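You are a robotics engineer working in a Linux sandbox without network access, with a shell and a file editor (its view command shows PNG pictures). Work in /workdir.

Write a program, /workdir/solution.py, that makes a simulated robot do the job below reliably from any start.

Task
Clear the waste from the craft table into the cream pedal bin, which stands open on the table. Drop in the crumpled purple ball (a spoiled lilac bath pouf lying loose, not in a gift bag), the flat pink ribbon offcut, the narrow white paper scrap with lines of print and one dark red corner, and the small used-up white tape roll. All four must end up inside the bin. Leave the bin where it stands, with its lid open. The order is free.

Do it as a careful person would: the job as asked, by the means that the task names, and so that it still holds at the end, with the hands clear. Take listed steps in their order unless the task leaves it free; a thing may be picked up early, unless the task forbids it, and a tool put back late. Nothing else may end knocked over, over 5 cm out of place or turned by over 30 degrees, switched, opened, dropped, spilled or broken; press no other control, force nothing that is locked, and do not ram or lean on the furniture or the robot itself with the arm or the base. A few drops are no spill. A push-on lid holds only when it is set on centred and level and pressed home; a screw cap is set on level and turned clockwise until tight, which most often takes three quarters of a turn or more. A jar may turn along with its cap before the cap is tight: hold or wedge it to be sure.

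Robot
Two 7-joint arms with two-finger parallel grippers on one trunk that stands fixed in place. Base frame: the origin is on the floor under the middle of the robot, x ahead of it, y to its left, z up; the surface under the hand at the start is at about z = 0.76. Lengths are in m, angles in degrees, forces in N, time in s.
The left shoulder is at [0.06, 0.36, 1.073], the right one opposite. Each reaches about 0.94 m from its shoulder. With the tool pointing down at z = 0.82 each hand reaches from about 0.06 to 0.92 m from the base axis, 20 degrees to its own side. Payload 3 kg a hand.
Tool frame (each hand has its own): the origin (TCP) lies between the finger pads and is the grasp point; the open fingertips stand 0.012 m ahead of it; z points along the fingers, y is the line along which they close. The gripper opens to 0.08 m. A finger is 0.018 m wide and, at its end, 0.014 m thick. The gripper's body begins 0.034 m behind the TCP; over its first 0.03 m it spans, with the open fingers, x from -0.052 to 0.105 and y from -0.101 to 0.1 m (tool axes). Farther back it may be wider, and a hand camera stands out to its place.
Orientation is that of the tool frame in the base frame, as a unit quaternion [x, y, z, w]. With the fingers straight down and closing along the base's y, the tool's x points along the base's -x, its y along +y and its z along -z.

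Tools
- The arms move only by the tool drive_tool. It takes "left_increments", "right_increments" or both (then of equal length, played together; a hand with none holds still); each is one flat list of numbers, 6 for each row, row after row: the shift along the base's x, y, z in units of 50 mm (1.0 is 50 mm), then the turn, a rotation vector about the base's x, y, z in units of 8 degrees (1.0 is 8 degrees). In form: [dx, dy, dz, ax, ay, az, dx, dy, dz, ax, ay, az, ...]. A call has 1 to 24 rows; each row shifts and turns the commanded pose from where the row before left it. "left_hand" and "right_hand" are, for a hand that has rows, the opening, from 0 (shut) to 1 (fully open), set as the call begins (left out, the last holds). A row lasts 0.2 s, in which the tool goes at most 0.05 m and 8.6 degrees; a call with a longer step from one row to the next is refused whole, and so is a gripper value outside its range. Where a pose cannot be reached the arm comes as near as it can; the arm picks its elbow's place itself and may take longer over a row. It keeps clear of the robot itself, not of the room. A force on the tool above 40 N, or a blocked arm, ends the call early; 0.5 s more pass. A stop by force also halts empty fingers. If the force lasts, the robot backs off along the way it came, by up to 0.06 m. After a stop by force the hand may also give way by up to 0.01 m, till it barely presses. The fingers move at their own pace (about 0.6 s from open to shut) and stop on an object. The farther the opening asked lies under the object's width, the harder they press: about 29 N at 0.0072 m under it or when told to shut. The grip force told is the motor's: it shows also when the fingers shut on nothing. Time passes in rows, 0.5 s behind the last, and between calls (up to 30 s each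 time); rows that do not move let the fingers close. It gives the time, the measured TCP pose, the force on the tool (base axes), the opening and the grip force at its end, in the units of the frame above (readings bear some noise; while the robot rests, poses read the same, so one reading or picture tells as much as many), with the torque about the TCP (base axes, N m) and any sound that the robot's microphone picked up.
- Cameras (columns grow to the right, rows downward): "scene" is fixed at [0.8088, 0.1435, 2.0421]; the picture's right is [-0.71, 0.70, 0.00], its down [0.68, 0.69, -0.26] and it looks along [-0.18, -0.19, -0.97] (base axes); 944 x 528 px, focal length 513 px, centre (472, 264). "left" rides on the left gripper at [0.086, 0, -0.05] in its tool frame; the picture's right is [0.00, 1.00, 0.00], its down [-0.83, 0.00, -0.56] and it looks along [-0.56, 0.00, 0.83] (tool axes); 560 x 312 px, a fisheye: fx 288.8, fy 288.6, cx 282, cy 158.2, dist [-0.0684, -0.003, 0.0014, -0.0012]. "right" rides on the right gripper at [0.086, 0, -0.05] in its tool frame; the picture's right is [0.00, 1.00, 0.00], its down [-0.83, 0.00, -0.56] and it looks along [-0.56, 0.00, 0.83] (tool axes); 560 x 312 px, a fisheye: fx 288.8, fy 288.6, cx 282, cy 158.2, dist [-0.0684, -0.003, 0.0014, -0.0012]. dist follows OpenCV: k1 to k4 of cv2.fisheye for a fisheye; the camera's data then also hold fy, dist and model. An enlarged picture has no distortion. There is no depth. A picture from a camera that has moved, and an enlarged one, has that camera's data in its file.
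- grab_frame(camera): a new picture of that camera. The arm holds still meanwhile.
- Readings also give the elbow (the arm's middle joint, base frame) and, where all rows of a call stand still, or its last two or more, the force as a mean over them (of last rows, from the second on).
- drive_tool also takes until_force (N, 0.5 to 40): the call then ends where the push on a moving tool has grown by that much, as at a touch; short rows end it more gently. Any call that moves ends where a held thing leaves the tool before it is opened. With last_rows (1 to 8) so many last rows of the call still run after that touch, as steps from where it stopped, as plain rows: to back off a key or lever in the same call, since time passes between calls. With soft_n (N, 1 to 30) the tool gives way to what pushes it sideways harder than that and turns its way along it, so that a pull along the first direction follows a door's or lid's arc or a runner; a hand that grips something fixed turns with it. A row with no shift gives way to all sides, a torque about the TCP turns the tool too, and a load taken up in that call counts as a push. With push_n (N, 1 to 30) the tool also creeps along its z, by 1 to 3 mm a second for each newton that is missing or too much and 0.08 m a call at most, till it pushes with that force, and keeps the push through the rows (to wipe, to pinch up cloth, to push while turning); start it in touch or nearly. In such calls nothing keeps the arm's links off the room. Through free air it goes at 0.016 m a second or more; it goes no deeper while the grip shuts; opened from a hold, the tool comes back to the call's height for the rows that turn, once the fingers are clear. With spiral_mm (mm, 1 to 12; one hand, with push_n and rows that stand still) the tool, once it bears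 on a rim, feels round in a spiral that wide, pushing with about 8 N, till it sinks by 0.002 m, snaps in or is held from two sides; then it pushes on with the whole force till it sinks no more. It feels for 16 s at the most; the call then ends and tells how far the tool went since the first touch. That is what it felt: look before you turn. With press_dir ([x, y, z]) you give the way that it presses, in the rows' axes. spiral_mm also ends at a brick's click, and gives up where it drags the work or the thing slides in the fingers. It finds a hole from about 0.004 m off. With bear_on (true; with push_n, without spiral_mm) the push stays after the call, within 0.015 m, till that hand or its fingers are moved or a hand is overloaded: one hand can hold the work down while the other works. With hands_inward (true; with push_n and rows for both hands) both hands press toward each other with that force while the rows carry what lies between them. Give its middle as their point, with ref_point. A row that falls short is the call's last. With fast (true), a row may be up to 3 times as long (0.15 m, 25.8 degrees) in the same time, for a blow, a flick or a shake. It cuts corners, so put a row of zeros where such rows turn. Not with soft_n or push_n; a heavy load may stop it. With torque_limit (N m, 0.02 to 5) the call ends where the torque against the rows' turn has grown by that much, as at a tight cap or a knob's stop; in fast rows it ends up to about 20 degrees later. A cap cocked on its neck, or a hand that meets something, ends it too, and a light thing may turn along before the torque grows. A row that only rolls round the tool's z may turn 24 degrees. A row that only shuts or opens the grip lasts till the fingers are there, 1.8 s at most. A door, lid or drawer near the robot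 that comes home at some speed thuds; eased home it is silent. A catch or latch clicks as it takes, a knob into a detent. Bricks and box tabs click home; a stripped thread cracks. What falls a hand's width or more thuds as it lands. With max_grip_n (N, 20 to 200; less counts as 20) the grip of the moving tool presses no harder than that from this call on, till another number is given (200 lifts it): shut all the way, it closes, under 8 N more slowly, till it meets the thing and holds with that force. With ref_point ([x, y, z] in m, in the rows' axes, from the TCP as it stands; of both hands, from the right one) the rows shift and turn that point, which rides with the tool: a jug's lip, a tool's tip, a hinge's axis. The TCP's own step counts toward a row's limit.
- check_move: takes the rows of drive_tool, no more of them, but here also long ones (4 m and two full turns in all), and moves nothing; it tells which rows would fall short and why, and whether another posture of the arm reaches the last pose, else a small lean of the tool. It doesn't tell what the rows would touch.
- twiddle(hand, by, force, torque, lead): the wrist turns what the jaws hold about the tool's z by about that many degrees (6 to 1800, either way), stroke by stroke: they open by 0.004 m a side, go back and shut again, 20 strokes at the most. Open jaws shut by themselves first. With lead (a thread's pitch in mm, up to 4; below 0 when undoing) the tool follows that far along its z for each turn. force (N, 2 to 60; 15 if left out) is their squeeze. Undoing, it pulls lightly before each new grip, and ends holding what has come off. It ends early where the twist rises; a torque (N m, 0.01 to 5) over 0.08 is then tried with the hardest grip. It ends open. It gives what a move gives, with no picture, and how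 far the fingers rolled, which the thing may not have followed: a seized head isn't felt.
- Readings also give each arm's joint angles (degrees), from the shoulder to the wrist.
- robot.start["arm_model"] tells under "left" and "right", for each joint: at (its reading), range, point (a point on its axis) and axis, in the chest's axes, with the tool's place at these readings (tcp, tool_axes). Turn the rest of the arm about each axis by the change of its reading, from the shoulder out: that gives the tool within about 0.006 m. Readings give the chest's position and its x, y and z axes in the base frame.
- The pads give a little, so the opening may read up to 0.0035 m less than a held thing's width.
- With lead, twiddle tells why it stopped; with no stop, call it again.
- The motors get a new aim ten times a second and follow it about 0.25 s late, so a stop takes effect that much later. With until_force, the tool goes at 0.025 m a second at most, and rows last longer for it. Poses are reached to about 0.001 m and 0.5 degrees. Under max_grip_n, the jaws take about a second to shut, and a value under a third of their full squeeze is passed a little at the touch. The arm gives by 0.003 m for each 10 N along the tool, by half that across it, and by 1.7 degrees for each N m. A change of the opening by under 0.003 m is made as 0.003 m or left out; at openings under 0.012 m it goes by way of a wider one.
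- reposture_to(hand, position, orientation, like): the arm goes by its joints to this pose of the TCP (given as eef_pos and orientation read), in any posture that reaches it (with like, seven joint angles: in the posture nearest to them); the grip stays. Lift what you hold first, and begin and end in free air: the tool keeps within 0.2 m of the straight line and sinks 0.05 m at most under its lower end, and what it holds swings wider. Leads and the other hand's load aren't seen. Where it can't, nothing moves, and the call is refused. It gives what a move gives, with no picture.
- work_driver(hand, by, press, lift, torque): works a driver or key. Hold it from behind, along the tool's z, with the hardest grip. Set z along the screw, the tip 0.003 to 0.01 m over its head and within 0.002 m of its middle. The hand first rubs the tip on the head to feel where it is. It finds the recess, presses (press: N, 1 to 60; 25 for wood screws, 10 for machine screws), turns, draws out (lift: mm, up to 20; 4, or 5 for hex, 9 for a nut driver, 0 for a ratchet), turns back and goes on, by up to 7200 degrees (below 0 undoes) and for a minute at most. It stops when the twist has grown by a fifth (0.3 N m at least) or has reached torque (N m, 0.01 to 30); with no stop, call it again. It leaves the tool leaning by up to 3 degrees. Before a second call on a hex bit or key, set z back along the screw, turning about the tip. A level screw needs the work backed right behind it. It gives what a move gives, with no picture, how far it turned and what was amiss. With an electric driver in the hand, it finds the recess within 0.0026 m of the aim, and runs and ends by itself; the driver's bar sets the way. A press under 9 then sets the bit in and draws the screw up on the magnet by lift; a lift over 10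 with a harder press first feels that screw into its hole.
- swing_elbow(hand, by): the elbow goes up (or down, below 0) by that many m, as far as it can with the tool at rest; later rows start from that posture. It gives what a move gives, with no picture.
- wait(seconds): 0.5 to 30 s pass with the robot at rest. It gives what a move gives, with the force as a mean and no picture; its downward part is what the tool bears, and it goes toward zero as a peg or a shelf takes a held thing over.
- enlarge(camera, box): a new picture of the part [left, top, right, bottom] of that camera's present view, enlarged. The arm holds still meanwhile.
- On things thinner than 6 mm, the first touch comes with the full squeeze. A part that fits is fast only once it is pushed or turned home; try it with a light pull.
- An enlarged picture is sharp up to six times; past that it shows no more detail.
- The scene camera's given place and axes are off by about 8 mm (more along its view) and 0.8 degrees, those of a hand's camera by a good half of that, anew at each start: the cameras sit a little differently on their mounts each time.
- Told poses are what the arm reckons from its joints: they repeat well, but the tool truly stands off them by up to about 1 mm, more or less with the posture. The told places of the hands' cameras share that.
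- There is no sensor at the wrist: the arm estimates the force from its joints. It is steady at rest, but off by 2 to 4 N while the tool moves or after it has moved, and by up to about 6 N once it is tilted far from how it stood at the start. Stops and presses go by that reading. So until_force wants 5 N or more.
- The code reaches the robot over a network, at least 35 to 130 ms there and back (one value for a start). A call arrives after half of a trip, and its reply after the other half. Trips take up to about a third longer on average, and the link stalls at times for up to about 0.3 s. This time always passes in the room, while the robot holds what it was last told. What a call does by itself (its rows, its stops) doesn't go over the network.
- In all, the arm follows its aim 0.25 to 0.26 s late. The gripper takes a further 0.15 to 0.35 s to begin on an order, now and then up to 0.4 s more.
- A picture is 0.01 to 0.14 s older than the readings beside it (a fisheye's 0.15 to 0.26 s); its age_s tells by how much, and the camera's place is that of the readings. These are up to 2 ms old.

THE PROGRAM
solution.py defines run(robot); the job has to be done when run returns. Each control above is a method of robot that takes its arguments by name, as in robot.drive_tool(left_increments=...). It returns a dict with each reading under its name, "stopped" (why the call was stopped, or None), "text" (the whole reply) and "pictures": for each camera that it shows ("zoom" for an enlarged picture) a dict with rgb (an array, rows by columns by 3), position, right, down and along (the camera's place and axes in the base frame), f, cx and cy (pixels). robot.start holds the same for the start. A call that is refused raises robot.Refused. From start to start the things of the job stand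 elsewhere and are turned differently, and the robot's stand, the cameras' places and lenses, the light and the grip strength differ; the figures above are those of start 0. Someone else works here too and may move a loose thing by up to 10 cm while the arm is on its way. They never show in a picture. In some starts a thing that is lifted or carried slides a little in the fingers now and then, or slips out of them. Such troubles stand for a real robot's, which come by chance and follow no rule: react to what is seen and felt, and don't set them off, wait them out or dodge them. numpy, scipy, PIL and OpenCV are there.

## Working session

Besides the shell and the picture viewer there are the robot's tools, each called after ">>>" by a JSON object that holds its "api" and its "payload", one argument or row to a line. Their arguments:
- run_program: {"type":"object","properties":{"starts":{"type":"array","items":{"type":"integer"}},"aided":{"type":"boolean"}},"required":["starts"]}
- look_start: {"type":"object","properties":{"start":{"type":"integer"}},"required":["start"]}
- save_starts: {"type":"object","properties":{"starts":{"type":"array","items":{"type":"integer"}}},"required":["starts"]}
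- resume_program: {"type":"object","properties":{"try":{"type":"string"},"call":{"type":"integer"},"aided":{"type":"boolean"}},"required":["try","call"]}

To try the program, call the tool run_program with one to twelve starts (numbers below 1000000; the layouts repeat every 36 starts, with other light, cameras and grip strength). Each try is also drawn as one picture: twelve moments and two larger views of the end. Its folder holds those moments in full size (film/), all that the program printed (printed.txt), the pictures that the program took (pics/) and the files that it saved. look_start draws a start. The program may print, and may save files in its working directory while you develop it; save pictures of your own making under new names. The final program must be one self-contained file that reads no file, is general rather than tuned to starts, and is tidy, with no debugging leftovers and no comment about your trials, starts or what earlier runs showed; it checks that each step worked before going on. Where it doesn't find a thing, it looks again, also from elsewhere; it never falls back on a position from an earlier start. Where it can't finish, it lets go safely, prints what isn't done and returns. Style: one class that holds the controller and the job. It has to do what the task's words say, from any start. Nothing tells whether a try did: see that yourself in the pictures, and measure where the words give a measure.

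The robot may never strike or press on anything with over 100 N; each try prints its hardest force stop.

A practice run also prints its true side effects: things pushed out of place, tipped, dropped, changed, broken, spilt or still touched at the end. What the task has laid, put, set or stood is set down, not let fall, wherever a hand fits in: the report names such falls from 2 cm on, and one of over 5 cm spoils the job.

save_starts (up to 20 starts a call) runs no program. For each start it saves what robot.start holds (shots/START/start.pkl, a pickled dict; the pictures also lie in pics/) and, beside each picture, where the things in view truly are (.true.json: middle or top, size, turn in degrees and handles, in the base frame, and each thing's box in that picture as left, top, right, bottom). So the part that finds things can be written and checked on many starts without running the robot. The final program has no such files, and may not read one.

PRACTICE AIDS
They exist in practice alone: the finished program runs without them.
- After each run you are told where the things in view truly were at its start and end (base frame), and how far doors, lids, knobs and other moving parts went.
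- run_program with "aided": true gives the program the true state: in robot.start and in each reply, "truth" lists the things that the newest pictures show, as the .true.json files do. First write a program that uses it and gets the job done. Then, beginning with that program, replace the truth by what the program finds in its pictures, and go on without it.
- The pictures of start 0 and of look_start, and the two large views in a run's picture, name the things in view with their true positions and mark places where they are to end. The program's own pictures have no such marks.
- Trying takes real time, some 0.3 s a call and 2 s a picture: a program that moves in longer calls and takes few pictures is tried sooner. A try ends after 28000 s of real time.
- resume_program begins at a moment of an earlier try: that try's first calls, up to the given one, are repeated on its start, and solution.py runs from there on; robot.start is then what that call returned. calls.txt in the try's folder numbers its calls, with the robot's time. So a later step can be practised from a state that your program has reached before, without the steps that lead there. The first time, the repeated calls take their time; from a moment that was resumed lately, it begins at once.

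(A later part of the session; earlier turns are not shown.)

```bash
cd /workdir; sed -n 1,520p main.py
```

```text
"""Clears four pieces of waste from a craft table into the open pedal bin."""
from types import SimpleNamespace

import cv2
import numpy as np
from scipy import ndimage
from scipy.sparse import csgraph
from scipy.spatial.transform import Rotation

TABLE_Z = 0.76
DOWN = np.array([0, 0, -1.0])
BIN_RADIUS, RIM_Z = 0.125, 1.107
LID_RADIUS, LID_OFFSET, LID_Z, LID_LEAN = 0.14, 0.148, 1.23, np.radians(4)
LID_PROFILE = ((-0.015, 0.124), (-0.003, 0.124), (0.011, 0.095), (0.025, 0.04))   # depth, radius

CLUTTER_HEIGHT = 0.35       # what isn't seen to be lower is taken to be as tall as the bin
CELL = 0.00125              # of the plan views in which things are sought
PAPER_SIZE = np.array([0.11, 0.04])
PAPER_MARK = np.array([0.047, 0.0143])      # the red corner, from the middle of the scrap
FLAT = 0.02                 # what is no taller than this is not in the way
MAP_LOW, MAP_HIGH, MAP_CELL = (0.1, -1.15), (1.1, 1.15), 0.0075

MOST_ROUNDS, MOST_SEARCHES = 12, 3
OPEN, SHUT = 0.08, 0.0004   # the fingers' widest gap, and the most that it reads with nothing held
PRESS = {"push_n": 5, "press_dir": [0, 0, -1]}
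LEAST_ROOM = 0.003          # between the arm's spheres and anything else
SAFE_Z = 1.41               # a tool at this height passes over the open lid
PARK = np.array([-80.0, -30, 0, 80, 0, 130, 0])
SURVEY = [np.array([turn, 5.0, 0, 50, 0, 135, turn]) for turn in (-45, -5, 35)]
HOVER, LAST_LOOK = 0.085, 0.04      # how far back along the fingers the close looks are taken
# The outline of a finger's dark pad as the hand's camera sees it, with the gripper open.
PAD = np.array([(9, 40.3, 10.5), (9, 50.7, 10.1), (9, 50.7, -4.1), (0, 46, -8.9), (-9, 41.4, -5.2),
                (-9, 41.7, 5.9), (-4, 39.7, 10.1)]) / 1000
FINGERTIPS = np.array([0, 0, 0.012])

# How far a planned pose may stray from the ideal one: the offset that costs 1, and its limit.
# The columns: forward, along the closing line, up (m), then turn, lean and roll (degrees).
LOOK_LEEWAY = ((0.05, 0.05, 0.08, 999, 10, 10), (0.1, 0.1, 0.2, 90, 40, 35))
DROP_LEEWAY = ((0.02, 0.02, 0.04, 999, 25, 20), (0.04, 0.04, 0.16, 90, 50, 30))
SLIDE_LEEWAY = ((0.004, 0.004, 1, 999, 15, 6), (0.008, 0.008, 0, 90, 45, 15))

# ---------------------------------------------------------------- arm model
# The right arm in modified DH form; the left arm is its mirror image in y.
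HANDS = ("right", "left")
MIRROR = {"right": np.array([1.0, 1, 1]), "left": np.array([1.0, -1, 1])}
SHOULDER = np.array([0.06, -0.36, 1.073])
LINK_A = [0, 0, 0, 0.0825, -0.0825, 0, 0.088]
LINK_D = [0, 0, 0.316, 0, 0.384, 0, 0]
LINK_TWIST = np.radians([0, -90, 90, 90, -90, 90, 90])
WRIST_TO_TCP = 0.207
JOINT_SIGN = np.array([1, 1, 1, -1, 1, -1, 1])
JOINT_ZERO = np.array([0, 0, 0, 0, 0, 180, 0])
JOINT_LOW = np.array([-150.0, -90, -150, 31, -150, -20, -199])
JOINT_HIGH = np.array([150.0, 90, 150, 160, 150, 168, 109])
JOINT_LEVER = np.array([0.6, 0.6, 0.4, 0.45, 0.2, 0.25, 0.12]) * np.pi / 180   # m per degree
CAMERA_PLACE, CAMERA_TILT = np.array([0.086, 0, -0.05]), 34
CAMERA_AXES = np.array([[0, -0.827, -0.5623], [1, 0, 0], [0, -0.5623, 0.827]])

# Spheres that cover an arm: link (7 is the tool), x, y, z, radius.
SPHERES = np.array(
    [(1, 0, 0, 0.03, 0.06), (1, 0, 0, 0.08, 0.06), (1, 0, -0.07, 0.03, 0.06),
     (1, 0, -0.12, 0, 0.06), (1, 0, -0.17, 0, 0.06), (2, 0, 0, -0.1, 0.06),
     (2, 0.02, 0.02, -0.055, 0.06), (2, 0.08, 0.06, 0, 0.055), (2, 0.08, 0.02, 0, 0.055),
     (3, 0, 0, 0.02, 0.055), (3, 0, 0, 0.06, 0.055), (3, -0.045, 0.04, 0.03, 0.058),
     (3, -0.08, 0.095, 0, 0.06), (3, -0.08, 0.06, 0, 0.055), (4, 0, 0, -0.22, 0.06),
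     (4, 0, 0.03, -0.18, 0.052), (4, 0, 0.068, -0.14, 0.04), (4, 0, 0.082, -0.1, 0.038),
     (4, 0, 0.088, -0.06, 0.04), (4, 0, 0.05, 0, 0.055), (4, 0, 0.08, 0, 0.052),
     (5, 0, 0, 0.005, 0.055), (5, 0.045, 0.02, 0, 0.052), (5, 0.088, 0.04, 0, 0.048),
     (5, 0.088, -0.01, 0, 0.048), (7, 0, 0, -0.165, 0.047), (7, 0, 0, -0.13, 0.047),
     (7, -0.035, -0.035, -0.125, 0.03), (7, -0.056, -0.056, -0.122, 0.024),
     (7, 0.005, 0.085, -0.112, 0.026), (7, 0.09, 0, -0.064, 0.025), (7, 0.055, 0, -0.07, 0.016)]
    + [(7, 0, y, -0.088, 0.031) for y in np.linspace(-0.072, 0.072, 5)]
    + [(7, 0, y, -0.058, 0.025) for y in np.linspace(-0.078, 0.078, 7)]
    + [(7, 0, y, -0.046, 0.015) for y in (-0.088, 0.088)]
    + [(7, -0.042, y, z, 0.013) for y in (-0.008, 0.008) for z in (-0.054, -0.074)]
    + [(7, 0, y, -0.022, 0.014) for y in (-0.052, 0, 0.052)]
    + [(7, 0, y, 0.002, 0.012) for y in (-0.046, 0, 0.046)]
    + [(7, 0, 0, 0.012, 0.05)])
RADII = SPHERES[:, 4]
FOREARM, FINGERS, LOAD = 14, -7, -1     # where these parts begin among the spheres


def link_frames(joints):
    """Axes (n, 8, 3, 3) and origins (n, 8, 3) of the right arm's links and tool."""
    q = np.radians(np.atleast_2d(joints) * JOINT_SIGN + JOINT_ZERO)
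    axes, origins = np.empty((len(q), 8, 3, 3)), np.empty((len(q), 8, 3))
    x, y, z = (np.tile(e, (len(q), 1)) for e in np.eye(3))
    p = np.tile(SHOULDER, (len(q), 1))
    for i in range(7):
        c, s = np.cos(LINK_TWIST[i]), np.sin(LINK_TWIST[i])
        y, z = c * y + s * z, c * z - s * y
        p = p + LINK_A[i] * x + LINK_D[i] * z
        c, s = np.cos(q[:, i, None]), np.sin(q[:, i, None])
        x, y = c * x + s * y, c * y - s * x
        axes[:, i], origins[:, i] = np.stack([x, y, z], 2), p
    axes[:, 7], origins[:, 7] = np.stack([-x, -y, z], 2), p + WRIST_TO_TCP * z
    return axes, origins


def tool_pose(hand, joints):
    axes, origins = link_frames(joints)
    mirror = MIRROR[hand]
    return origins[:, 7] * mirror, axes[:, 7] * mirror[:, None] * mirror


def sphere_centres(hand, joints):
    axes, origins = link_frames(joints)
    parts = [origins[:, k, None] + SPHERES[SPHERES[:, 0] == k, 1:4] @ axes[:, k].transpose(0, 2, 1)
             for k in (1, 2, 3, 4, 5, 7)]
    return np.concatenate(parts, 1) * MIRROR[hand]


def solve_joints(hand, positions, tool_axes, seeds, steps=30):
    """Damped least squares for many tool poses at once: the joints, and which got there."""
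    mirror = MIRROR[hand]
    positions, tool_axes = positions * mirror, tool_axes * mirror[:, None] * mirror
    joints = np.clip(seeds, JOINT_LOW, JOINT_HIGH)
    for step in range(steps + 1):
        axes, origins = link_frames(joints)
        turn = tool_axes @ axes[:, 7].transpose(0, 2, 1)
        sine = (turn - turn.transpose(0, 2, 1))[:, [2, 0, 1], [1, 2, 0]] / 2
        size = np.linalg.norm(sine, axis=1) + 1e-12
        angle = np.arctan2(size, (np.trace(turn, axis1=1, axis2=2) - 1) / 2)
        error = np.hstack([positions - origins[:, 7], 0.25 * sine * (angle / size)[:, None]])
        if step == steps:
            return joints, np.linalg.norm(error, axis=1) < 0.001
        pivots = axes[:, :7, :, 2] * JOINT_SIGN[:, None]
        jacobian = np.concatenate([np.cross(pivots, origins[:, 7:] - origins[:, :7]),
                                   0.25 * pivots], 2)
        jacobian[(joints <= JOINT_LOW) | (joints >= JOINT_HIGH)] *= 0.3
        normal = jacobian.transpose(0, 2, 1) @ jacobian + 2e-4 * np.eye(6)
        change = np.degrees(jacobian @ np.linalg.solve(normal, error[..., None]))[..., 0]
        change /= np.maximum(1, np.abs(change).max(1, keepdims=True) / 25)
        joints = np.clip(joints + change, JOINT_LOW, JOINT_HIGH)


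def posture_seeds(hand, positions, tool_axes, swings):
    """First guesses for solve_joints, with the elbow swung sideways by `swings` degrees."""
    mirror = MIRROR[hand]
    wrist = (positions - WRIST_TO_TCP * tool_axes[:, :, 2]) * mirror - SHOULDER
    heading = np.degrees(np.arctan2(wrist[:, 1], wrist[:, 0]))
    yaw = np.degrees(np.arctan2(-tool_axes[:, 0, 1] * mirror[1], tool_axes[:, 1, 1]))
    seeds = np.tile([0.0, 30, 0, 85, 0, 70, 0], (len(positions), 1))
    seeds[:, 0] = heading + swings
    seeds[:, 2] = -1.3 * swings
    seeds[:, 4] = 0.6 * swings
    seeds[:, 6] = (heading - yaw + 225) % 360 - 225
    return seeds


def downward_axes(yaw, lean, roll):
    """Tool axes with the fingers down and the camera looking toward `yaw`.

    `lean` swings the fingers that way about their closing line, `roll` swings them sideways.
    """
    turn = Rotation.from_euler("ZYX", np.stack([yaw, -lean, roll], -1), degrees=True)
    return turn.as_matrix() @ np.diag([-1.0, 1, -1])


def joint_travel(a, b):
    return np.linalg.norm((a - b) * JOINT_LEVER, axis=-1)


def cheapest(plans):
    return min(filter(None, plans), key=lambda plan: plan.cost, default=None)


def cheapest_chain(nodes, costs):
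    """The nodes on the cheapest way from the first to the second, or None if there is none."""
    before = csgraph.dijkstra(costs, False, 0, return_predecessors=True)[1]
    chain = [1]
    while chain[0] > 0:
        chain.insert(0, before[chain[0]])
    return nodes[chain] if chain[0] == 0 else None


def slab(*excess):
    """Distance from a solid, given how far the points lie outside each of its faces."""
    return (np.sqrt(sum(np.maximum(e, 0) ** 2 for e in excess))
            + np.minimum(np.maximum.reduce(excess), 0))


def trunk_distance(hand, points):
    """Distance of points from the trunk with its shoulders and from the other, parked arm."""
    x, y, z = np.moveaxis(points * MIRROR[hand], -1, 0)
    return np.minimum(slab(x - 0.15, -0.46 - y, z - 1.16), slab(x - 0.15, -0.1 - y))


def crowding(room):
    return (np.maximum(0.035 - room, 0) / 0.01) ** 2


def posture_cost(joints):
    """Grows near the joints' limits, for a stretched elbow and for a twisted upper arm."""
    margin = np.minimum(joints - JOINT_LOW, JOINT_HIGH - joints)
    return ((np.maximum(20 - margin, 0) / 10) ** 2).sum(1) + (joints[:, 2] / 60) ** 2


# ------------------------------------------------------------------ cameras
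def camera_axes(picture):
    return np.array([picture["right"], picture["down"], picture["along"]], float)


def project(picture, points):
    """Columns and rows at which base-frame points show; far outside if they lie behind."""
    local = (points - picture["position"]) @ camera_axes(picture).T
    x, y, z = local[..., 0], local[..., 1], local[..., 2]
    if picture.get("model") == "fisheye":
        radius = np.hypot(x, y) + 1e-9
        angle = np.arctan2(radius, z)
        scale = angle * np.polyval([*picture["dist"][::-1], 1], angle ** 2) / radius
    else:
        scale = 1 / np.maximum(z, 1e-6)
    column = picture["cx"] + picture["f"] * x * scale
    row = picture["cy"] + picture.get("fy", picture["f"]) * y * scale
    return (np.where(z > 0.01, column, -1e4).astype(np.float32),
            np.where(z > 0.01, row, -1e4).astype(np.float32))


def pixel_rays(picture, columns, rows):
    """Unit rays in the base frame through the given pixels."""
    x = (np.asarray(columns) - picture["cx"]) / picture["f"]
    y = (np.asarray(rows) - picture["cy"]) / picture.get("fy", picture["f"])
    z = np.ones_like(x)
    if picture.get("model") == "fisheye":
        angle = bent = np.hypot(x, y) + 1e-9
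        for _ in range(6):
            angle = bent / np.polyval([*picture["dist"][::-1], 1], angle ** 2)
        z = bent / np.tan(angle)
    rays = np.stack([x, y, z], -1) @ camera_axes(picture)
    return rays / np.linalg.norm(rays, axis=-1, keepdims=True)


def all_rays(picture):
    rows, columns = np.indices(picture["rgb"].shape[:2])
    return pixel_rays(picture, columns, rows)


def meet_level(picture, rays, height):
    """Where rays from the camera meet the level plane at `height`."""
    reach = (height - picture["position"][2]) / np.minimum(rays[..., 2:], -1e-3)
    return picture["position"] + rays * reach


def sample(picture, image, points, smooth=True):
    """Values of `image` where a 2-D array of points shows in the picture; 0 outside it."""
    mode = cv2.INTER_LINEAR if smooth else cv2.INTER_NEAREST
    return cv2.remap(image, *project(picture, points), mode)


def blur(image, sigma):
    return cv2.GaussianBlur(image.astype(np.float32), (0, 0), sigma)


def grow(mask, radius):
    """The mask widened by `radius` pixels, or narrowed if that is negative."""
    disc = cv2.getStructuringElement(cv2.MORPH_ELLIPSE, (2 * abs(radius) + 1,) * 2)
    return (cv2.dilate if radius > 0 else cv2.erode)(mask.astype(np.uint8), disc) > 0


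def tones(rgb):
    """Log brightness, redness and blueness: shade changes mostly the first."""
    red, green, blue = np.moveaxis(np.log(rgb.astype(np.float32) + 8), -1, 0)
    return np.dstack([(red + green + blue) / 3, red - green, blue - green])


def level_grid(low, high, cell, height):
    """Points of a level grid; the first index runs along x, the second along y."""
    x, y = np.meshgrid(np.arange(low[0], high[0], cell), np.arange(low[1], high[1], cell),
                       indexing="ij")
    return np.dstack([x, y, np.full_like(x, height)])


def plan_view(picture, grid):
    """The picture as it lies on a level grid, and which cells it covers."""
    inside = np.zeros(picture["rgb"].shape[:2], np.uint8)
    inside[2:-2, 2:-2] = 1
    return sample(picture, picture["rgb"], grid), sample(picture, inside, grid, False) > 0


def camera_shift(pictures, position, axes):
    """How far a hand's camera sits off its told place, in its own axes; zero if that can't be seen.

    The pads stay dark in all the pictures while what lies behind them changes. `position` and
    `axes` are the tool's in the last picture.
    """
    light = tones(blur(np.max([picture["rgb"] for picture in pictures], 0), 0.7))[..., 0]
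    spokes = np.linspace(PAD, np.roll(PAD, -1, 0), 6, endpoint=False).reshape(-1, 3) - PAD.mean(0)
    best = np.zeros(3)
    for step, band in ((0.003, 0.3), (0.001, 0.15), (0.0002, 0.06)):
        shifts = best + step * np.mgrid[-4:5, -4:5, -4:5].reshape(3, -1).T
        sides = []
        for scale in (1 - band, 1 + band):
            points = PAD.mean(0) + scale * spokes
            points = np.vstack([points, points * MIRROR["left"]]) - shifts[:, None]
            sides.append(cv2.remap(light, *project(pictures[-1], position + points @ axes.T),
                                   cv2.INTER_LINEAR, borderMode=cv2.BORDER_REPLICATE))
        fits = np.tanh((sides[1] - sides[0]) / 0.5).mean(1)
        best = shifts[fits.argmax()]
    return camera_axes(pictures[-1]) @ axes @ best * (fits.max() > 0.4)


# ---------------------------------------------------------------------- bin
def find_rim(picture, low, high):
    """Score and middle of the best dark mouth within a thin bright ring, at the rim's height."""
    cell = 0.003
    grid = level_grid(np.subtract(low, 0.14), np.add(high, 0.14), cell, RIM_Z)
    rgb, covered = plan_view(picture, grid)
    light = tones(blur(rgb, 0.5))[..., 0]
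    table = np.percentile(tones(picture["rgb"][::4, ::4])[..., 0], 80)
    radius = np.hypot(*np.mgrid[-46:47, -46:47]) * cell

    def ring_mean(image, inner, outer):
        ring = ((radius >= inner) & (radius < outer)).astype(np.float32)
        return cv2.filter2D((image * covered).astype(np.float32), -1, ring / ring.sum(),
                            borderType=cv2.BORDER_CONSTANT)

    dark = np.clip((table - light - 0.7) / 0.7, 0, 1)
    line = np.clip((light - blur(light, 2.0)) / 0.25, -1, 1)
    score = (ring_mean(line, 0.118, 0.1225) - ring_mean(line, 0.110, 0.115)) / 2
    score *= np.minimum(ring_mean(dark, 0, 0.1), ring_mean(dark, 0.1, 0.113))
    score = blur(score, 0.6)
    best = np.unravel_index(score.argmax(), score.shape)
    return float(score[best]), grid[best][:2]


def lid_axes(azimuth):
    """The open lid's outward normal and its sideways and upward directions."""
    out = np.array([np.cos(azimuth), np.sin(azimuth), 0])
    up = np.array([0, 0, 1.0])
    lean_c, lean_s = np.cos(LID_LEAN), np.sin(LID_LEAN)
    return np.array([lean_c * out - lean_s * up, np.cross(up, out), lean_s * out + lean_c * up])


def lid_middle(centre, azimuth):
    return np.array([centre[0] + LID_OFFSET * np.cos(azimuth),
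                     centre[1] + LID_OFFSET * np.sin(azimuth), LID_Z])


def lid_points(centre, azimuth, local):
    return lid_middle(centre, azimuth) + local @ lid_axes(azimuth)


def lid_outline(picture, centre, azimuth):
    """The outline of the open lid in the picture, as an array of pixel positions."""
    turn = np.radians(np.arange(0, 360, 10))
    depth, radius = np.array(LID_PROFILE).T[..., None]
    shell = np.dstack([depth + 0 * turn, radius * np.cos(turn), radius * np.sin(turn)])
    pixels = project(picture, lid_points(centre, azimuth, shell.reshape(-1, 3)))
    return cv2.convexHull(np.stack(pixels, 1))[:, 0]


def lid_scores(picture, centre):
    """For each degree of azimuth, how well the open lid fits: a bright shape with a dark handle."""
    image = tones(blur(picture["rgb"], 1.0)) * np.float32([1, 3, 3])
    light = image[..., 0]
    dark = np.clip((np.percentile(light, 80) - light - 0.6) / 0.4, 0, 1).astype(np.float32)
    handle = np.array([(-0.013, across, 0.141) for across in np.linspace(-0.03, 0.03, 9)])
    pixel = picture["f"] / (picture["position"][2] - LID_Z)

    def read(values, places):
        return cv2.remap(values, places[None].astype(np.float32), None, cv2.INTER_LINEAR,
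                         borderMode=cv2.BORDER_REPLICATE)[0]

    scores = []
    for azimuth in np.radians(np.arange(360)):
        outline = lid_outline(picture, centre, azimuth)
        outline = np.vstack([outline, outline[:1]])
        run = np.r_[0, np.cumsum(np.linalg.norm(np.diff(outline, axis=0), axis=1))]
        along = np.linspace(0, run[-1], 80, endpoint=False)
        edge = np.stack([np.interp(along, run, outline[:, k]) for k in (0, 1)], 1)
        normal = (np.roll(edge, -1, 0) - np.roll(edge, 1, 0))[:, ::-1] * [1, -1]
        normal *= 0.006 * pixel / np.linalg.norm(normal, axis=1, keepdims=True)
        step = np.linalg.norm(read(image, edge + normal) - read(image, edge - normal), axis=1)
        contrast = np.clip(step / 0.15, 0, 1) * (1 - read(dark, edge - normal))
        grip = np.stack(project(picture, lid_points(centre, azimuth, handle)), 1)
        scores.append(contrast.mean() + 0.3 * read(dark, grip).mean())
    radii, turn = np.meshgrid(np.arange(0.111, 0.129, 0.001), np.radians(np.arange(360)))
    ring = np.dstack([centre[0] + radii * np.cos(turn), centre[1] + radii * np.sin(turn),
                      np.full_like(radii, RIM_Z)])
    across = sample(picture, tones(picture["rgb"])[..., 0], ring)
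    ridge = np.minimum(across[:, 3:-3] - across[:, :-6], across[:, 3:-3] - across[:, 6:]).max(1)
    hinge = 1 - ndimage.uniform_filter1d(np.clip(ridge / 0.2, 0, 1), 31, mode="wrap")
    return ndimage.gaussian_filter1d(np.array(scores) + 0.4 * hinge, 1.5, mode="wrap")


def meets_drum(origin, rays, middle, axis, radius, half_length):
    """Which rays from `origin` pass through a cylinder."""
    start, rate = origin - middle, rays @ axis + 1e-9
    near, far = np.sort([(side * half_length - start @ axis) / rate for side in (-1, 1)], axis=0)
    start, rays = start - (start @ axis) * axis, rays - rate[..., None] * axis
    closest = np.clip(-(rays @ start) / ((rays ** 2).sum(-1) + 1e-12), np.maximum(near, 0), far)
    return (far > 0) & (np.linalg.norm(start + closest[..., None] * rays, axis=-1) < radius)


def bin_mask(picture, centre, azimuth):
    """The pixels that the bin and its lid may cover."""
    origin, rays, half = picture["position"], all_rays(picture), (RIM_Z + 0.01 - TABLE_Z) / 2
    body = np.r_[centre, TABLE_Z + half], DOWN, BIN_RADIUS + 0.01, half
    lid = lid_middle(centre, azimuth), lid_axes(azimuth)[0], LID_RADIUS + 0.005, 0.025
    return meets_drum(origin, rays, *body) | meets_drum(origin, rays, *lid)


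def bin_distance(points, centre, azimuth):
    """Distance of points from the bin's wall, its pedal and its open lid."""
    x, y, z = points[..., 0] - centre[0], points[..., 1] - centre[1], points[..., 2]
    body = slab(np.abs(np.hypot(x, y) - BIN_RADIUS + 0.006) - 0.006, z - RIM_Z)
    out = x * np.cos(azimuth) + y * np.sin(azimuth)
    across = y * np.cos(azimuth) - x * np.sin(azimuth)
    pedal = slab(np.abs(out + 0.14) - 0.035, np.abs(across) - 0.045, z - TABLE_Z - 0.055)
    local = (points - lid_middle(centre, azimuth)) @ lid_axes(azimuth).T
    lid = slab(np.abs(local[..., 0] - 0.004) - 0.021,
               np.hypot(local[..., 1], local[..., 2]) - LID_RADIUS)
    return np.minimum(np.minimum(body, pedal), lid)


def locate_bin(scene, views):
    """The bin's middle and its lid's azimuth, from the scene picture and the hands' pictures."""
    score, rough = find_rim(scene, (0.2, -0.8), (0.9, 0.8))
    if score < 0.1:
        return None
    scores, centres, weights = 2 * lid_scores(scene, rough), [rough], [0.1]
    for view in views:
        score, centre = find_rim(view, rough - 0.04, rough + 0.04)
        if score > 0.1 and np.linalg.norm(centre - rough) < 0.05:
            scores += lid_scores(view, centre)
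            centres.append(centre)
            weights.append(score / np.linalg.norm(view["position"] - np.r_[centre, RIM_Z]) ** 4)
    return np.average(centres, axis=0, weights=weights), np.radians(scores.argmax())


# -------------------------------------------------------------------- table
def smooth_regions(picture, hidden):
    """Labels of the picture's regions that hold no sharp edge."""
    image = tones(picture["rgb"])
    fine, coarse = blur(image, 1.3), blur(image, 4.0)
    slopes = [cv2.Sobel(part, -1, dx, 1 - dx) / 8
              for part in (fine, fine - coarse) for dx in (0, 1)]
    edge = np.minimum(np.hypot(*slopes[:2]), 1.5 * np.hypot(*slopes[2:]))
    bright = fine[..., 0] > np.percentile(fine[..., 0], 60)
    grain = np.median(edge[bright], axis=0)
    limit = np.maximum(3.5 * grain, [0.008, 0.004, 0.004])
    smooth = grow((edge < limit).all(2) & (picture["rgb"].min(2) < 250) & ~hidden, -2)
    return cv2.connectedComponents(smooth.astype(np.uint8), connectivity=4)[1]


def bare_table(picture, hidden, expected):
    """Pixels of bare table: wide smooth regions with the tone of the `expected` pixels."""
    expected = expected & ~hidden
    if expected.mean() < 0.03:
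        return np.zeros_like(hidden)
    labels = smooth_regions(picture, hidden)
    image = tones(blur(picture["rgb"], 2.0))
    alike = (np.abs(image - np.median(image[expected], axis=0)) < [0.2, 0.05, 0.05]).all(2)
    pixel = (picture["position"][2] - TABLE_Z) / picture["f"]
    area = np.bincount(labels[alike], minlength=labels.max() + 1) * pixel ** 2
    return grow((area[labels] > 0.045) & (labels > 0), 4)


def table_points(picture):
    """Where each pixel's ray meets the level of the table."""
    return meet_level(picture, all_rays(picture), TABLE_Z)


def column_heights(picture, bare):
    """How tall a thing standing on each cell of the map could be without hiding bare table."""
    heights = np.zeros(MAP.shape[:2], np.float32)
    rising = np.ones(MAP.shape[:2], bool)
    for height in np.arange(0, CLUTTER_HEIGHT, MAP_CELL):
        rising &= sample(picture, bare.astype(np.uint8), MAP + [0, 0, height], False) == 0
        heights[rising] = height + MAP_CELL
    return heights


def clutter_field(heights):
    """Distance from the clutter, on a stack of map grids that starts at the table."""
    levels = np.arange(0, CLUTTER_HEIGHT + 0.15, MAP_CELL)
    solid = heights[..., None] > np.maximum(levels, FLAT)
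    return ((ndimage.distance_transform_edt(~solid) - 0.5) * MAP_CELL).astype(np.float32)


def field_values(field, points):
    cells = (points - MAP[0, 0]) / MAP_CELL
    return ndimage.map_coordinates(field, np.moveaxis(cells, -1, 0)[:field.ndim],
                                   order=1, mode="nearest")


MAP = level_grid(MAP_LOW, MAP_HIGH, MAP_CELL, TABLE_Z)


# ------------------------------------------------------------------- things
def heading(degrees):
    """Level unit vectors that point in the given directions."""
    return np.stack([np.cos(np.radians(degrees)), np.sin(np.radians(degrees))], -1)


def footprint(points, place, margin):
    """Which points lie over a thing, to within `margin`."""
    local = (points[..., :2] - place.centre) @ heading(place.angle + np.array([0, 90])).T
    return (np.abs(local) < np.array([place.length, place.width]) / 2 + margin).all(-1)


def likeness(*cues):
    """How well values fit, from 0 to 1.

    Each cue is a value and the bounds between which its fit rises, then those where it falls.
    """
    return float(np.prod([np.interp(value, bounds, (0.05, 1, 1, 0.05)[:len(bounds)])
                          for value, *bounds in cues]))


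def table_plan(picture, hidden, low, high, height):
    """The picture laid on a grid `height` over the table: its tones, and those less the table's."""
    if (high - low).min() < 0.08:
        return None
    grid = level_grid(low, high, CELL, TABLE_Z + height)
    rgb, seen = plan_view(picture, grid)
    seen &= sample(picture, hidden.astype(np.uint8), grid, False) == 0
    if seen.mean() < 0.02:
        return None
```

```bash
cd /workdir; sed -n 520,880p main.py
```

```text
        return None
    image = tones(blur(rgb, 0.7))
    usual = np.median(image[seen], axis=0)
    image[~seen] = usual
    steps = np.float32([60, 400, 400])
    coarse = cv2.resize((image - usual) * steps + 128, None, fx=0.25, fy=0.25,
                        interpolation=cv2.INTER_AREA)
    coarse = cv2.medianBlur(np.clip(coarse + 0.5, 0, 255).astype(np.uint8), 35)
    table = (cv2.resize(blur(coarse, 0.7), seen.shape[::-1]) - 128) / steps + usual
    light = image[..., 0]
    rough = blur(np.abs(light - blur(light, 2.0)), 1.5)
    return SimpleNamespace(grid=grid, seen=seen, light=light, tint=image - table, rough=rough)


def blobs(plan, mask, smallest, largest):
    """The mask's patches of an area (m2) in the given range, each with its surroundings."""
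    outlines = cv2.findContours(mask.astype(np.uint8), cv2.RETR_EXTERNAL, cv2.CHAIN_APPROX_NONE)[0]
    for outline in outlines:
        area = cv2.contourArea(outline) * CELL ** 2
        if not smallest < area < largest:
            continue
        left, top, width, height = cv2.boundingRect(outline)
        left, top = max(left - 24, 0), max(top - 24, 0)
        box = np.s_[top:top + height + 48, left:left + width + 48]
        inside = cv2.drawContours(np.zeros(mask[box].shape, np.uint8), [outline - (left, top)],
                                  0, 1, -1) > 0
        yield SimpleNamespace(
            box=box, inside=inside, area=area, around=grow(inside, 14) & ~grow(inside, 6),
            tint=np.median(plan.tint[box][inside], axis=0),
            solid=area / (cv2.contourArea(cv2.convexHull(outline)) * CELL ** 2),
            whole=plan.seen[box][grow(inside, 3) & ~inside].mean())


def place_of(points):
    """The middle, main direction and extent of a patch of points on the table."""
    axes = np.linalg.eigh(np.cov(points.T))[1][:, ::-1]
    low, high = np.percentile(points @ axes, (0.1, 99.9), axis=0)
    length, width = high - low
    return SimpleNamespace(centre=axes @ (low + high) / 2, length=length, width=width,
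                           angle=np.degrees(np.arctan2(axes[1, 0], axes[0, 0])))


def tinted_blobs(plan, red, blue, smallest, largest):
    """Patches redder and bluer than the table, by these weights, and how they stand out."""
    for sigma, level in ((1, 0.035), (1, 0.05), (1, 0.07), (1, 0.1), (1, 0.02), (2.5, 0.03)):
        strength = blur(red * plan.tint[..., 1] + blue * plan.tint[..., 2], sigma)
        for blob in blobs(plan, grow(grow(grow(strength > level, -1), 3), -2), smallest, largest):
            here, inside = strength[blob.box], blob.inside
            inner, outer = here[inside & ~grow(inside, -4)], here[grow(inside, 4) & ~inside]
            blob.contrast = np.percentile(inner, 40) - np.percentile(outer, 70)
            blob.alone = np.mean((plan.rough[blob.box] < 0.012)[blob.around])
            yield blob


def find_ribbon(plan):
    """Small smooth pink patches that lie by themselves."""
    for blob in tinted_blobs(plan, 1, 1, 0.0006, 0.005):
        place = place_of(plan.grid[blob.box][blob.inside][:, :2])
        light, red, blue = blob.tint
        place.score = likeness(
            (blob.area, 0.001, 0.002, 0.0044, 0.005), (blob.solid, 0.55, 0.8),
            (place.length, 0.045, 0.07, 0.105, 0.12), (place.width, 0.025, 0.04, 0.06, 0.085),
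            (light, -0.55, -0.33, -0.02, 0.1), (red, 0.04, 0.07, 0.18, 0.22),
            (blue, -0.09, -0.066, -0.007, 0.01), (blob.contrast, 0, 0.025),
            (blob.whole, 0.4, 0.9), (blob.alone, 0.4, 0.85),
            (-np.median(plan.rough[blob.box][blob.inside]), -0.024, -0.014))
        yield place


def find_pouf(plan):
    """Lilac ovals that lie by themselves, each with the green leaf at its side."""
    green = (blur(plan.tint[..., 1] + plan.tint[..., 2], 1.0) < -0.08) & (plan.tint[..., 0] < -0.05)
    for blob in (*tinted_blobs(plan, 1, 1, 0.002, 0.009), *tinted_blobs(plan, 0, 2, 0.002, 0.009)):
        points = plan.grid[blob.box][..., :2]
        leaf = green[blob.box] & grow(blob.inside, 7) & ~grow(blob.inside, -3)
        place = place_of(points[blob.inside | leaf])
        light, red, blue = blob.tint
        place.score = likeness(
            (blob.area, 0.0028, 0.0038, 0.0062, 0.0075), (blob.solid, 0.8, 0.93),
            (place.length, 0.075, 0.089, 0.115, 0.13), (place.width, 0.05, 0.06, 0.08, 0.09),
            (light, -0.5, -0.25, 0.16, 0.3), (red, -0.08, 0.005, 0.07, 0.25),
            (blue, -0.04, 0.04, 0.08, 0.12), (blob.contrast, 0, 0.045),
            (blob.whole, 0.4, 0.9), (blob.alone, 0.2, 0.6), (leaf.sum(), -40, 40, 500, 900))
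        if leaf.sum() > 20:        # the leaf is thin and stands out beyond the body
            across = heading(place.angle + 90)
            side = np.sign((points[leaf].mean(0) - place.centre) @ across)
            place.centre -= 0.0035 * side * across
        yield place


def read_plan(plan, image, points):
    """Values of an image of the plan at a 2-D array of points on the table."""
    cells = ((points - plan.grid[0, 0, :2]) / CELL).astype(np.float32)
    return cv2.remap(image, cells[..., 1], cells[..., 0], cv2.INTER_LINEAR,
                     borderMode=cv2.BORDER_REPLICATE)


def find_paper(plan):
    """Bright strips with print on them that run from a dark red corner."""
    side = np.linspace(-0.9, 0.9, 19)
    edge = np.r_[np.c_[side, -np.ones(19)], np.c_[side[:13], np.ones(13)],
                 np.c_[-np.ones(7), side[::3]], np.c_[np.ones(3), side[:9:3]]]
    text = np.stack(np.meshgrid(side[2:-2], side[3:-6]), -1).reshape(-1, 2) * PAPER_SIZE / 2
    edge, outward = edge * PAPER_SIZE / 2, 0.0025 * np.trunc(edge)
    angles = np.arange(0, 360, 1.5)
    turns = np.stack([heading(angles), heading(angles + 90)], 1)
    mask = (plan.tint[..., 0] < -0.25) & (plan.tint[..., 1] > 0.12)
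    for blob in blobs(plan, grow(grow(mask, -1), 1), 0.00005, 0.0004):
        points = plan.grid[blob.box][blob.inside][:, :2]
        corner, middles = place_of(points), points.mean(0) - PAPER_MARK @ turns
        inner, outer = (read_plan(plan, plan.light, middles[:, None] + spots @ turns)
                        for spots in (edge - outward, edge + outward))
        printed, blank = (
            np.median(read_plan(plan, plan.rough, middles[:, None] + spots @ turns), axis=1)
            for spots in (text, edge + 4 * outward))
        fit = (np.clip((inner - outer) / 0.03, -1, 1).mean(1)
               + 0.3 * (printed - blank) / (printed + blank + 1e-6))
        k = ndimage.gaussian_filter1d(fit, 1, mode="wrap").argmax()
        score = likeness(
            (corner.length, 0.009, 0.013, 0.023, 0.028), (corner.width, 0.006, 0.009, 0.016, 0.02),
            (blob.solid, 0.75, 0.85), (blob.tint[1], 0.12, 0.17, 0.42, 0.55), (fit[k], 0.3, 1),
            (np.median(inner[k] - outer[k]), 0, 0.02, 0.13, 0.25), (-blank[k], -0.03, -0.013))
        yield SimpleNamespace(centre=middles[k], angle=angles[k], length=PAPER_SIZE[0],
                              width=PAPER_SIZE[1], score=score)


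def find_tape(plan):
    """Thin white rings round a dark hole."""
    radius = np.hypot(*np.mgrid[-20:21, -20:21]) * CELL
    ring, hole = (np.exp(-((radius - r) / 0.0015) ** 2) for r in (0.0195, 0.015))
    response = cv2.filter2D(plan.light, -1, ring / ring.sum() - hole / hole.sum())
    peaks = (response > 0.12) & (response == ndimage.maximum_filter(response, 25)) & plan.seen
    circles = np.multiply.outer((0.015, 0.0195, 0.0245, 0.04), heading(np.arange(0, 360, 10)))
    for centre in plan.grid[peaks][:, :2]:
        hole, ring, beside, far = read_plan(plan, plan.light, centre + circles)
        _, red, blue = np.median(read_plan(plan, plan.tint, centre + circles)[1], axis=0)
        score = likeness(
            (np.clip((ring - hole) / 0.2, 0, 1).mean(), 0.55, 0.95),
            (np.clip((ring - beside) / 0.1, -1, 1).mean(), -1.5, 0.6),
            (np.median(ring - hole), 0.15, 0.4, 1.3, 2),
            (np.median(far - ring), -0.35, -0.19, 0.2, 0.6),
            (red, -0.32, -0.2, 0.01, 0.06), (blue, -0.09, -0.04, 0.11, 0.2),
            (np.mean(read_plan(plan, plan.rough, centre + circles)[3] < 0.012), 0.35, 0.8))
        yield SimpleNamespace(centre=centre, angle=0, length=0.043, width=0.043, score=score)


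# `find` looks on a level `height` over the table. `yaw` turns the hand against the thing's length.
# The fingers close from `opening` to `grip`.
THINGS = {
    "ribbon": SimpleNamespace(
        find=find_ribbon, height=0.003, yaw=0, opening=OPEN, grip=0,
        leeway=((0.005, 0.005, 1, 60, 15, 1), (0.012, 0.008, 0, 90, 38, 0))),
    "pouf": SimpleNamespace(
        find=find_pouf, height=0.014, yaw=0, opening=OPEN, grip=0.061,
        leeway=((1, 1, 1, 3, 8, 1), (0, 0, 0, 12, 38, 0))),
    "paper": SimpleNamespace(
        find=find_paper, height=0.0005, yaw=90, opening=0.056, grip=0,
        leeway=((0.005, 0.01, 1, 8, 15, 1), (0.007, 0.016, 0, 12, 30, 0))),
    "tape": SimpleNamespace(
        find=find_tape, height=0.018, yaw=0, opening=OPEN, grip=0.035,
        leeway=((1, 1, 1, 999, 10, 1), (0, 0, 0, 90, 35, 0))),
}


# ---------------------------------------------------------------------- job
class TableClearer:
    """Drives the two arms, one at a time, and does the job."""

    def __init__(self, robot):
        self.robot = robot
        self.readings = robot.start
        self.random = np.random.default_rng(1)
        self.heights = np.full(MAP.shape[:2], CLUTTER_HEIGHT, np.float32)
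        self.field = self.table_front = self.bin = self.scene = self.scene_bare = None
        self.shifts = {camera: np.zeros(3) for camera in ("scene", *HANDS)}
        self.last_seen, self.missed = {}, []
        self.vain_searches = dict.fromkeys(THINGS, 0)
        self.trail = {hand: [PARK] for hand in HANDS}

    # ---- planning
    def update_field(self, without=None):
        """Turns the height map into distances, leaving out the bin and the thing to be picked."""
        if without:
            self.heights[footprint(MAP, without, 0.012)] = 0
        heights = self.heights.copy()
        heights[MAP[..., 0] < self.table_front + 0.015] = 0
        heights[bin_distance(MAP + [0, 0, 0.01], *self.bin) < 0.035] = 0
        heights[np.linalg.norm(MAP[..., :2] - self.bin[0], axis=2) < BIN_RADIUS] = 0
        self.field = clutter_field(heights)

    def rooms(self, hand, joints, loaded=False):
        """The free distance round each of the arm's spheres, for each row of joints."""
        centres = sphere_centres(hand, joints)
        room = np.minimum(bin_distance(centres, *self.bin) - 0.008,
                          field_values(self.field, centres))
        room[:, :FINGERS] = np.minimum(room, centres[..., 2] - TABLE_Z + 0.01)[:, :FINGERS]
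        room[:, FOREARM:] = np.minimum(room, trunk_distance(hand, centres))[:, FOREARM:]
        return (room - RADII)[:, :None if loaded else LOAD]

    def openness(self, points):
        """How far the table under the points lies from the clutter, the bin and its front edge."""
        points = np.c_[points[:, :2], np.full(len(points), TABLE_Z + 0.05)]
        return np.minimum.reduce([field_values(self.field, points), bin_distance(points, *self.bin),
                                  points[:, 0] - self.table_front])

    def plan_pose(self, hand, target, yaw, leeway, anchor=FINGERTIPS, lean=0.0, penalty=None,
                  loaded=False, hover=0.0):
        """The cheapest clear posture that brings the tool's point `anchor` to `target`, or None.

        With `hover`, the posture is that from which the tool goes the last stretch, along `way`.
        """
        scale, limit = np.c_[leeway, (1.5, 1)]
        frame = Rotation.from_euler("z", yaw, degrees=True).as_matrix()
        offsets = self.random.uniform(-1, 1, (1500, 7)) * limit
        offsets[:, :3] *= self.random.random((1500, 1))
        flips, seeds = self.random.choice([0, 180], 1500), None
        for spread in (0.3, 0.3, 0.2, 0.1, 0.05, 0.02, 0):
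            axes = downward_axes(yaw + flips + offsets[:, 3], lean + offsets[:, 4], offsets[:, 5])
            positions = target + offsets[:, :3] @ frame.T - axes @ anchor
            ways = axes[..., 2] + np.abs(offsets[:, 6:]) * (DOWN - axes[..., 2])
            if seeds is None:
                seeds = posture_seeds(hand, positions, axes, self.random.uniform(-50, 50, 1500))
            joints, reached = solve_joints(hand, positions, axes, seeds, 20)
            above, reached_above = solve_joints(hand, positions - hover * ways, axes, joints,
                                                8 if hover else 0)
            room = np.array([self.rooms(hand, both, loaded).min(1) for both in (joints, above)])
            cost = (((offsets / scale) ** 2).sum(1) + crowding(room).sum(0)
                    + posture_cost(joints) + joint_travel(above, self.joints(hand))
                    + 1000 * ~(reached & reached_above))
            if penalty:
                cost += penalty(positions, axes)
            order = np.argsort(cost)
            if spread:
                parents = order[:20][np.arange(300) % 20]
                noise = spread * self.random.normal(size=(300, 14))
                noise[:20] = 0
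                offsets = np.clip(offsets[parents] + noise[:, :7] * limit, -limit, limit)
                flips, seeds = flips[parents], joints[parents] + 50 * noise[:, 7:]
        k = order[0]
        if cost[k] > 1000 or room[:, k].min() < LEAST_ROOM:
            return None
        return SimpleNamespace(hand=hand, position=positions[k], axes=axes[k], way=ways[k],
                               joints=above[k], cost=cost[k])

    def posture_rates(self, hand, joints, ends, loaded):
        """What it costs to pass through each posture; infinite where there is too little room."""
        positions, axes = tool_pose(hand, joints)
        height = positions[:, 2] - TABLE_Z
        room = self.rooms(hand, joints, loaded)
        for end, cramped in zip(ends, 0.022 - self.rooms(hand, ends, loaded)):
            room += np.maximum(cramped - 0.1 * joint_travel(joints, end)[:, None], 0)
        room = room.min(1)
        rate = (1 + (np.maximum(0.06 - room, 0) / 0.015) ** 3 + 0.1 * posture_cost(joints)
                + 20 * np.maximum(axes[:, 2, 2] + 0.8, 0))
        if loaded:      # what slips out should not fall far, and land flat on open table
            beside_bin = np.linalg.norm(positions[:, :2] - self.bin[0], axis=1) > 0.08
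            clutter = 1 - np.clip(self.openness(positions) / 0.2, 0, 1)
            edge = 1 - np.clip((positions[:, 0] - self.table_front) / 0.35, 0, 1)
            tilt = 1 + axes[:, 2, 2]
            rate += beside_bin * 10 * height * (1 + 2 * clutter + 3 * edge + 30 * tilt)
        else:
            rate += 20 * np.maximum(0.22 - height, 0)
        return np.where((room > 0.016) & (height > 0.05), rate, np.inf)

    def leg_costs(self, hand, starts, goals, ends, loaded, spacing):
        """The cost of each straight move from joints to joints, tried every `spacing` metres."""
        lengths = joint_travel(starts, goals)
        counts = (lengths / spacing).astype(int) + 1
        legs = np.repeat(np.arange(len(counts)), counts)
        share = (np.arange(len(legs)) - (np.cumsum(counts) - counts)[legs] + 0.5) / counts[legs]
        joints = starts[legs] + share[:, None] * (goals - starts)[legs]
        rates = self.posture_rates(hand, joints, ends, loaded)
        return np.bincount(legs, rates) / counts * (lengths + 0.06)

    def stepping_stones(self, hand, bases):
        """A random posture near each of the given ones, with the tool mostly more upright."""
        positions, axes = tool_pose(hand, bases)
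        size, rise = self.random.random((2, len(bases), 1))
        noise = size * self.random.normal(size=(len(bases), 13))
        positions += 0.07 * noise[:, :3] - DOWN * size * rise * (1.55 - positions[:, 2:])
        turn = size * np.cross(axes[..., 2], DOWN) + noise[:, 3:6] * [0.25, 0.25, 0.6]
        turned = Rotation.from_rotvec(turn).as_matrix() @ axes
        return solve_joints(hand, positions, turned, bases + 20 * noise[:, 6:], 6)[0]

    def link(self, hand, nodes, pairs, loaded, spacing):
        """The matrix of the costs of the legs between the marked pairs of nodes; 0 for the rest."""
        first, second = np.nonzero(np.triu(pairs | pairs.T, 1))
        costs = np.zeros(pairs.shape)
        costs[first, second] = self.leg_costs(hand, nodes[first], nodes[second], nodes[:2],
                                              loaded, spacing)
        return costs

    def straighten(self, hand, chain, loaded):
        """The chain of postures made shorter and roomier; None if it fails a close check."""
        for spread in (10, 7, 4, 2):
            if chain is not None:
                legs = self.random.integers(len(chain) - 1, size=24)
                nearby = chain[legs] + self.random.random((24, 1)) * (chain[legs + 1] - chain[legs])
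                nearby += self.random.normal(0, spread, (24, 7))
                nodes = np.vstack([chain[[0, -1]], chain[1:-1], nearby.clip(JOINT_LOW, JOINT_HIGH)])
                pairs = np.ones((len(nodes), len(nodes)), bool)
                chain = cheapest_chain(nodes, self.link(hand, nodes, pairs, loaded, 0.004 * spread))
        return chain

    def plan_route(self, hand, start, goal, loaded=False):
        """The stops and the cost of a route that leads clear of everything to `goal`, or None.

        A roadmap of postures grows from both ends until it joins them.
        """
        nodes, costs = np.vstack([start, goal, *self.trail[hand][-25:]]), np.zeros((0, 0))
        for turn in range(20):
            apart = joint_travel(nodes[:, None], nodes)
            pairs = apart.argsort(1).argsort(1) < 12
            pairs[:len(costs)] = False
            costs = (np.pad(costs, (0, len(nodes) - len(costs)))
                     + self.link(hand, nodes, pairs, loaded, 0.025))
            if turn > 1:
                chain = self.straighten(hand, cheapest_chain(nodes, costs), loaded)
                if chain is not None:
                    legs = self.leg_costs(hand, chain[:-1], chain[1:], nodes[:2], loaded, 0.008)
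                    return SimpleNamespace(stops=chain[1:], cost=legs.sum())
            lonely = np.isfinite(csgraph.dijkstra(costs, False, [0, 1])) / (apart < 0.2).sum(1)
            sides = [self.random.choice(nodes, 300, p=side / side.sum()) for side in lonely]
            bases = np.vstack(sides)
            bases += self.random.random((600, 1)) ** 3 * (np.vstack(sides[::-1]) - bases)
            stones = self.stepping_stones(hand, bases)
            rates = self.posture_rates(hand, stones, nodes[:2], loaded)
            rates *= self.random.random(600) ** 4
            nodes = np.vstack([nodes, *(half[np.argsort(rate)[:50]] for half, rate
                                        in zip(np.split(stones, 2), np.split(rates, 2)))])
        return None

    # ---- moving
    def joints(self, hand):
        return np.array(self.readings[hand + "_joint angles"], float)

    def pose(self, hand):
        return (np.array(self.readings[hand + "_eef_pos"], float),
                Rotation.from_quat(self.readings[hand + "_orientation"]).as_matrix())

    def gap(self, hand):
        return self.readings[hand + "_finger_gap"]

    def drive(self, hand, position=None, axes=None, step=0.02, rows=1, opening=None, **options):
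        """Moves the tool straight to a pose, or holds it still. Tells whether it was stopped."""
        here, here_axes = self.pose(hand)
        shift = np.zeros(3) if position is None else position - here
        turn = Rotation.from_matrix(np.eye(3) if axes is None else axes @ here_axes.T)
        turn = turn.as_rotvec(degrees=True)
        rows = int(np.ceil(max(rows, np.linalg.norm(shift) / step, np.linalg.norm(turn) / 6)))
        row = (np.r_[shift / 0.05, turn / 8] / rows).tolist()
        if opening is not None:
            options[hand + "_hand"] = opening / OPEN
        for done in range(0, rows, 24):
            options[hand + "_increments"] = row * min(24, rows - done)
            try:
                self.readings = self.robot.drive_tool(**options)
            except self.robot.Refused:
                return True
            if self.readings["stopped"]:
                break
```

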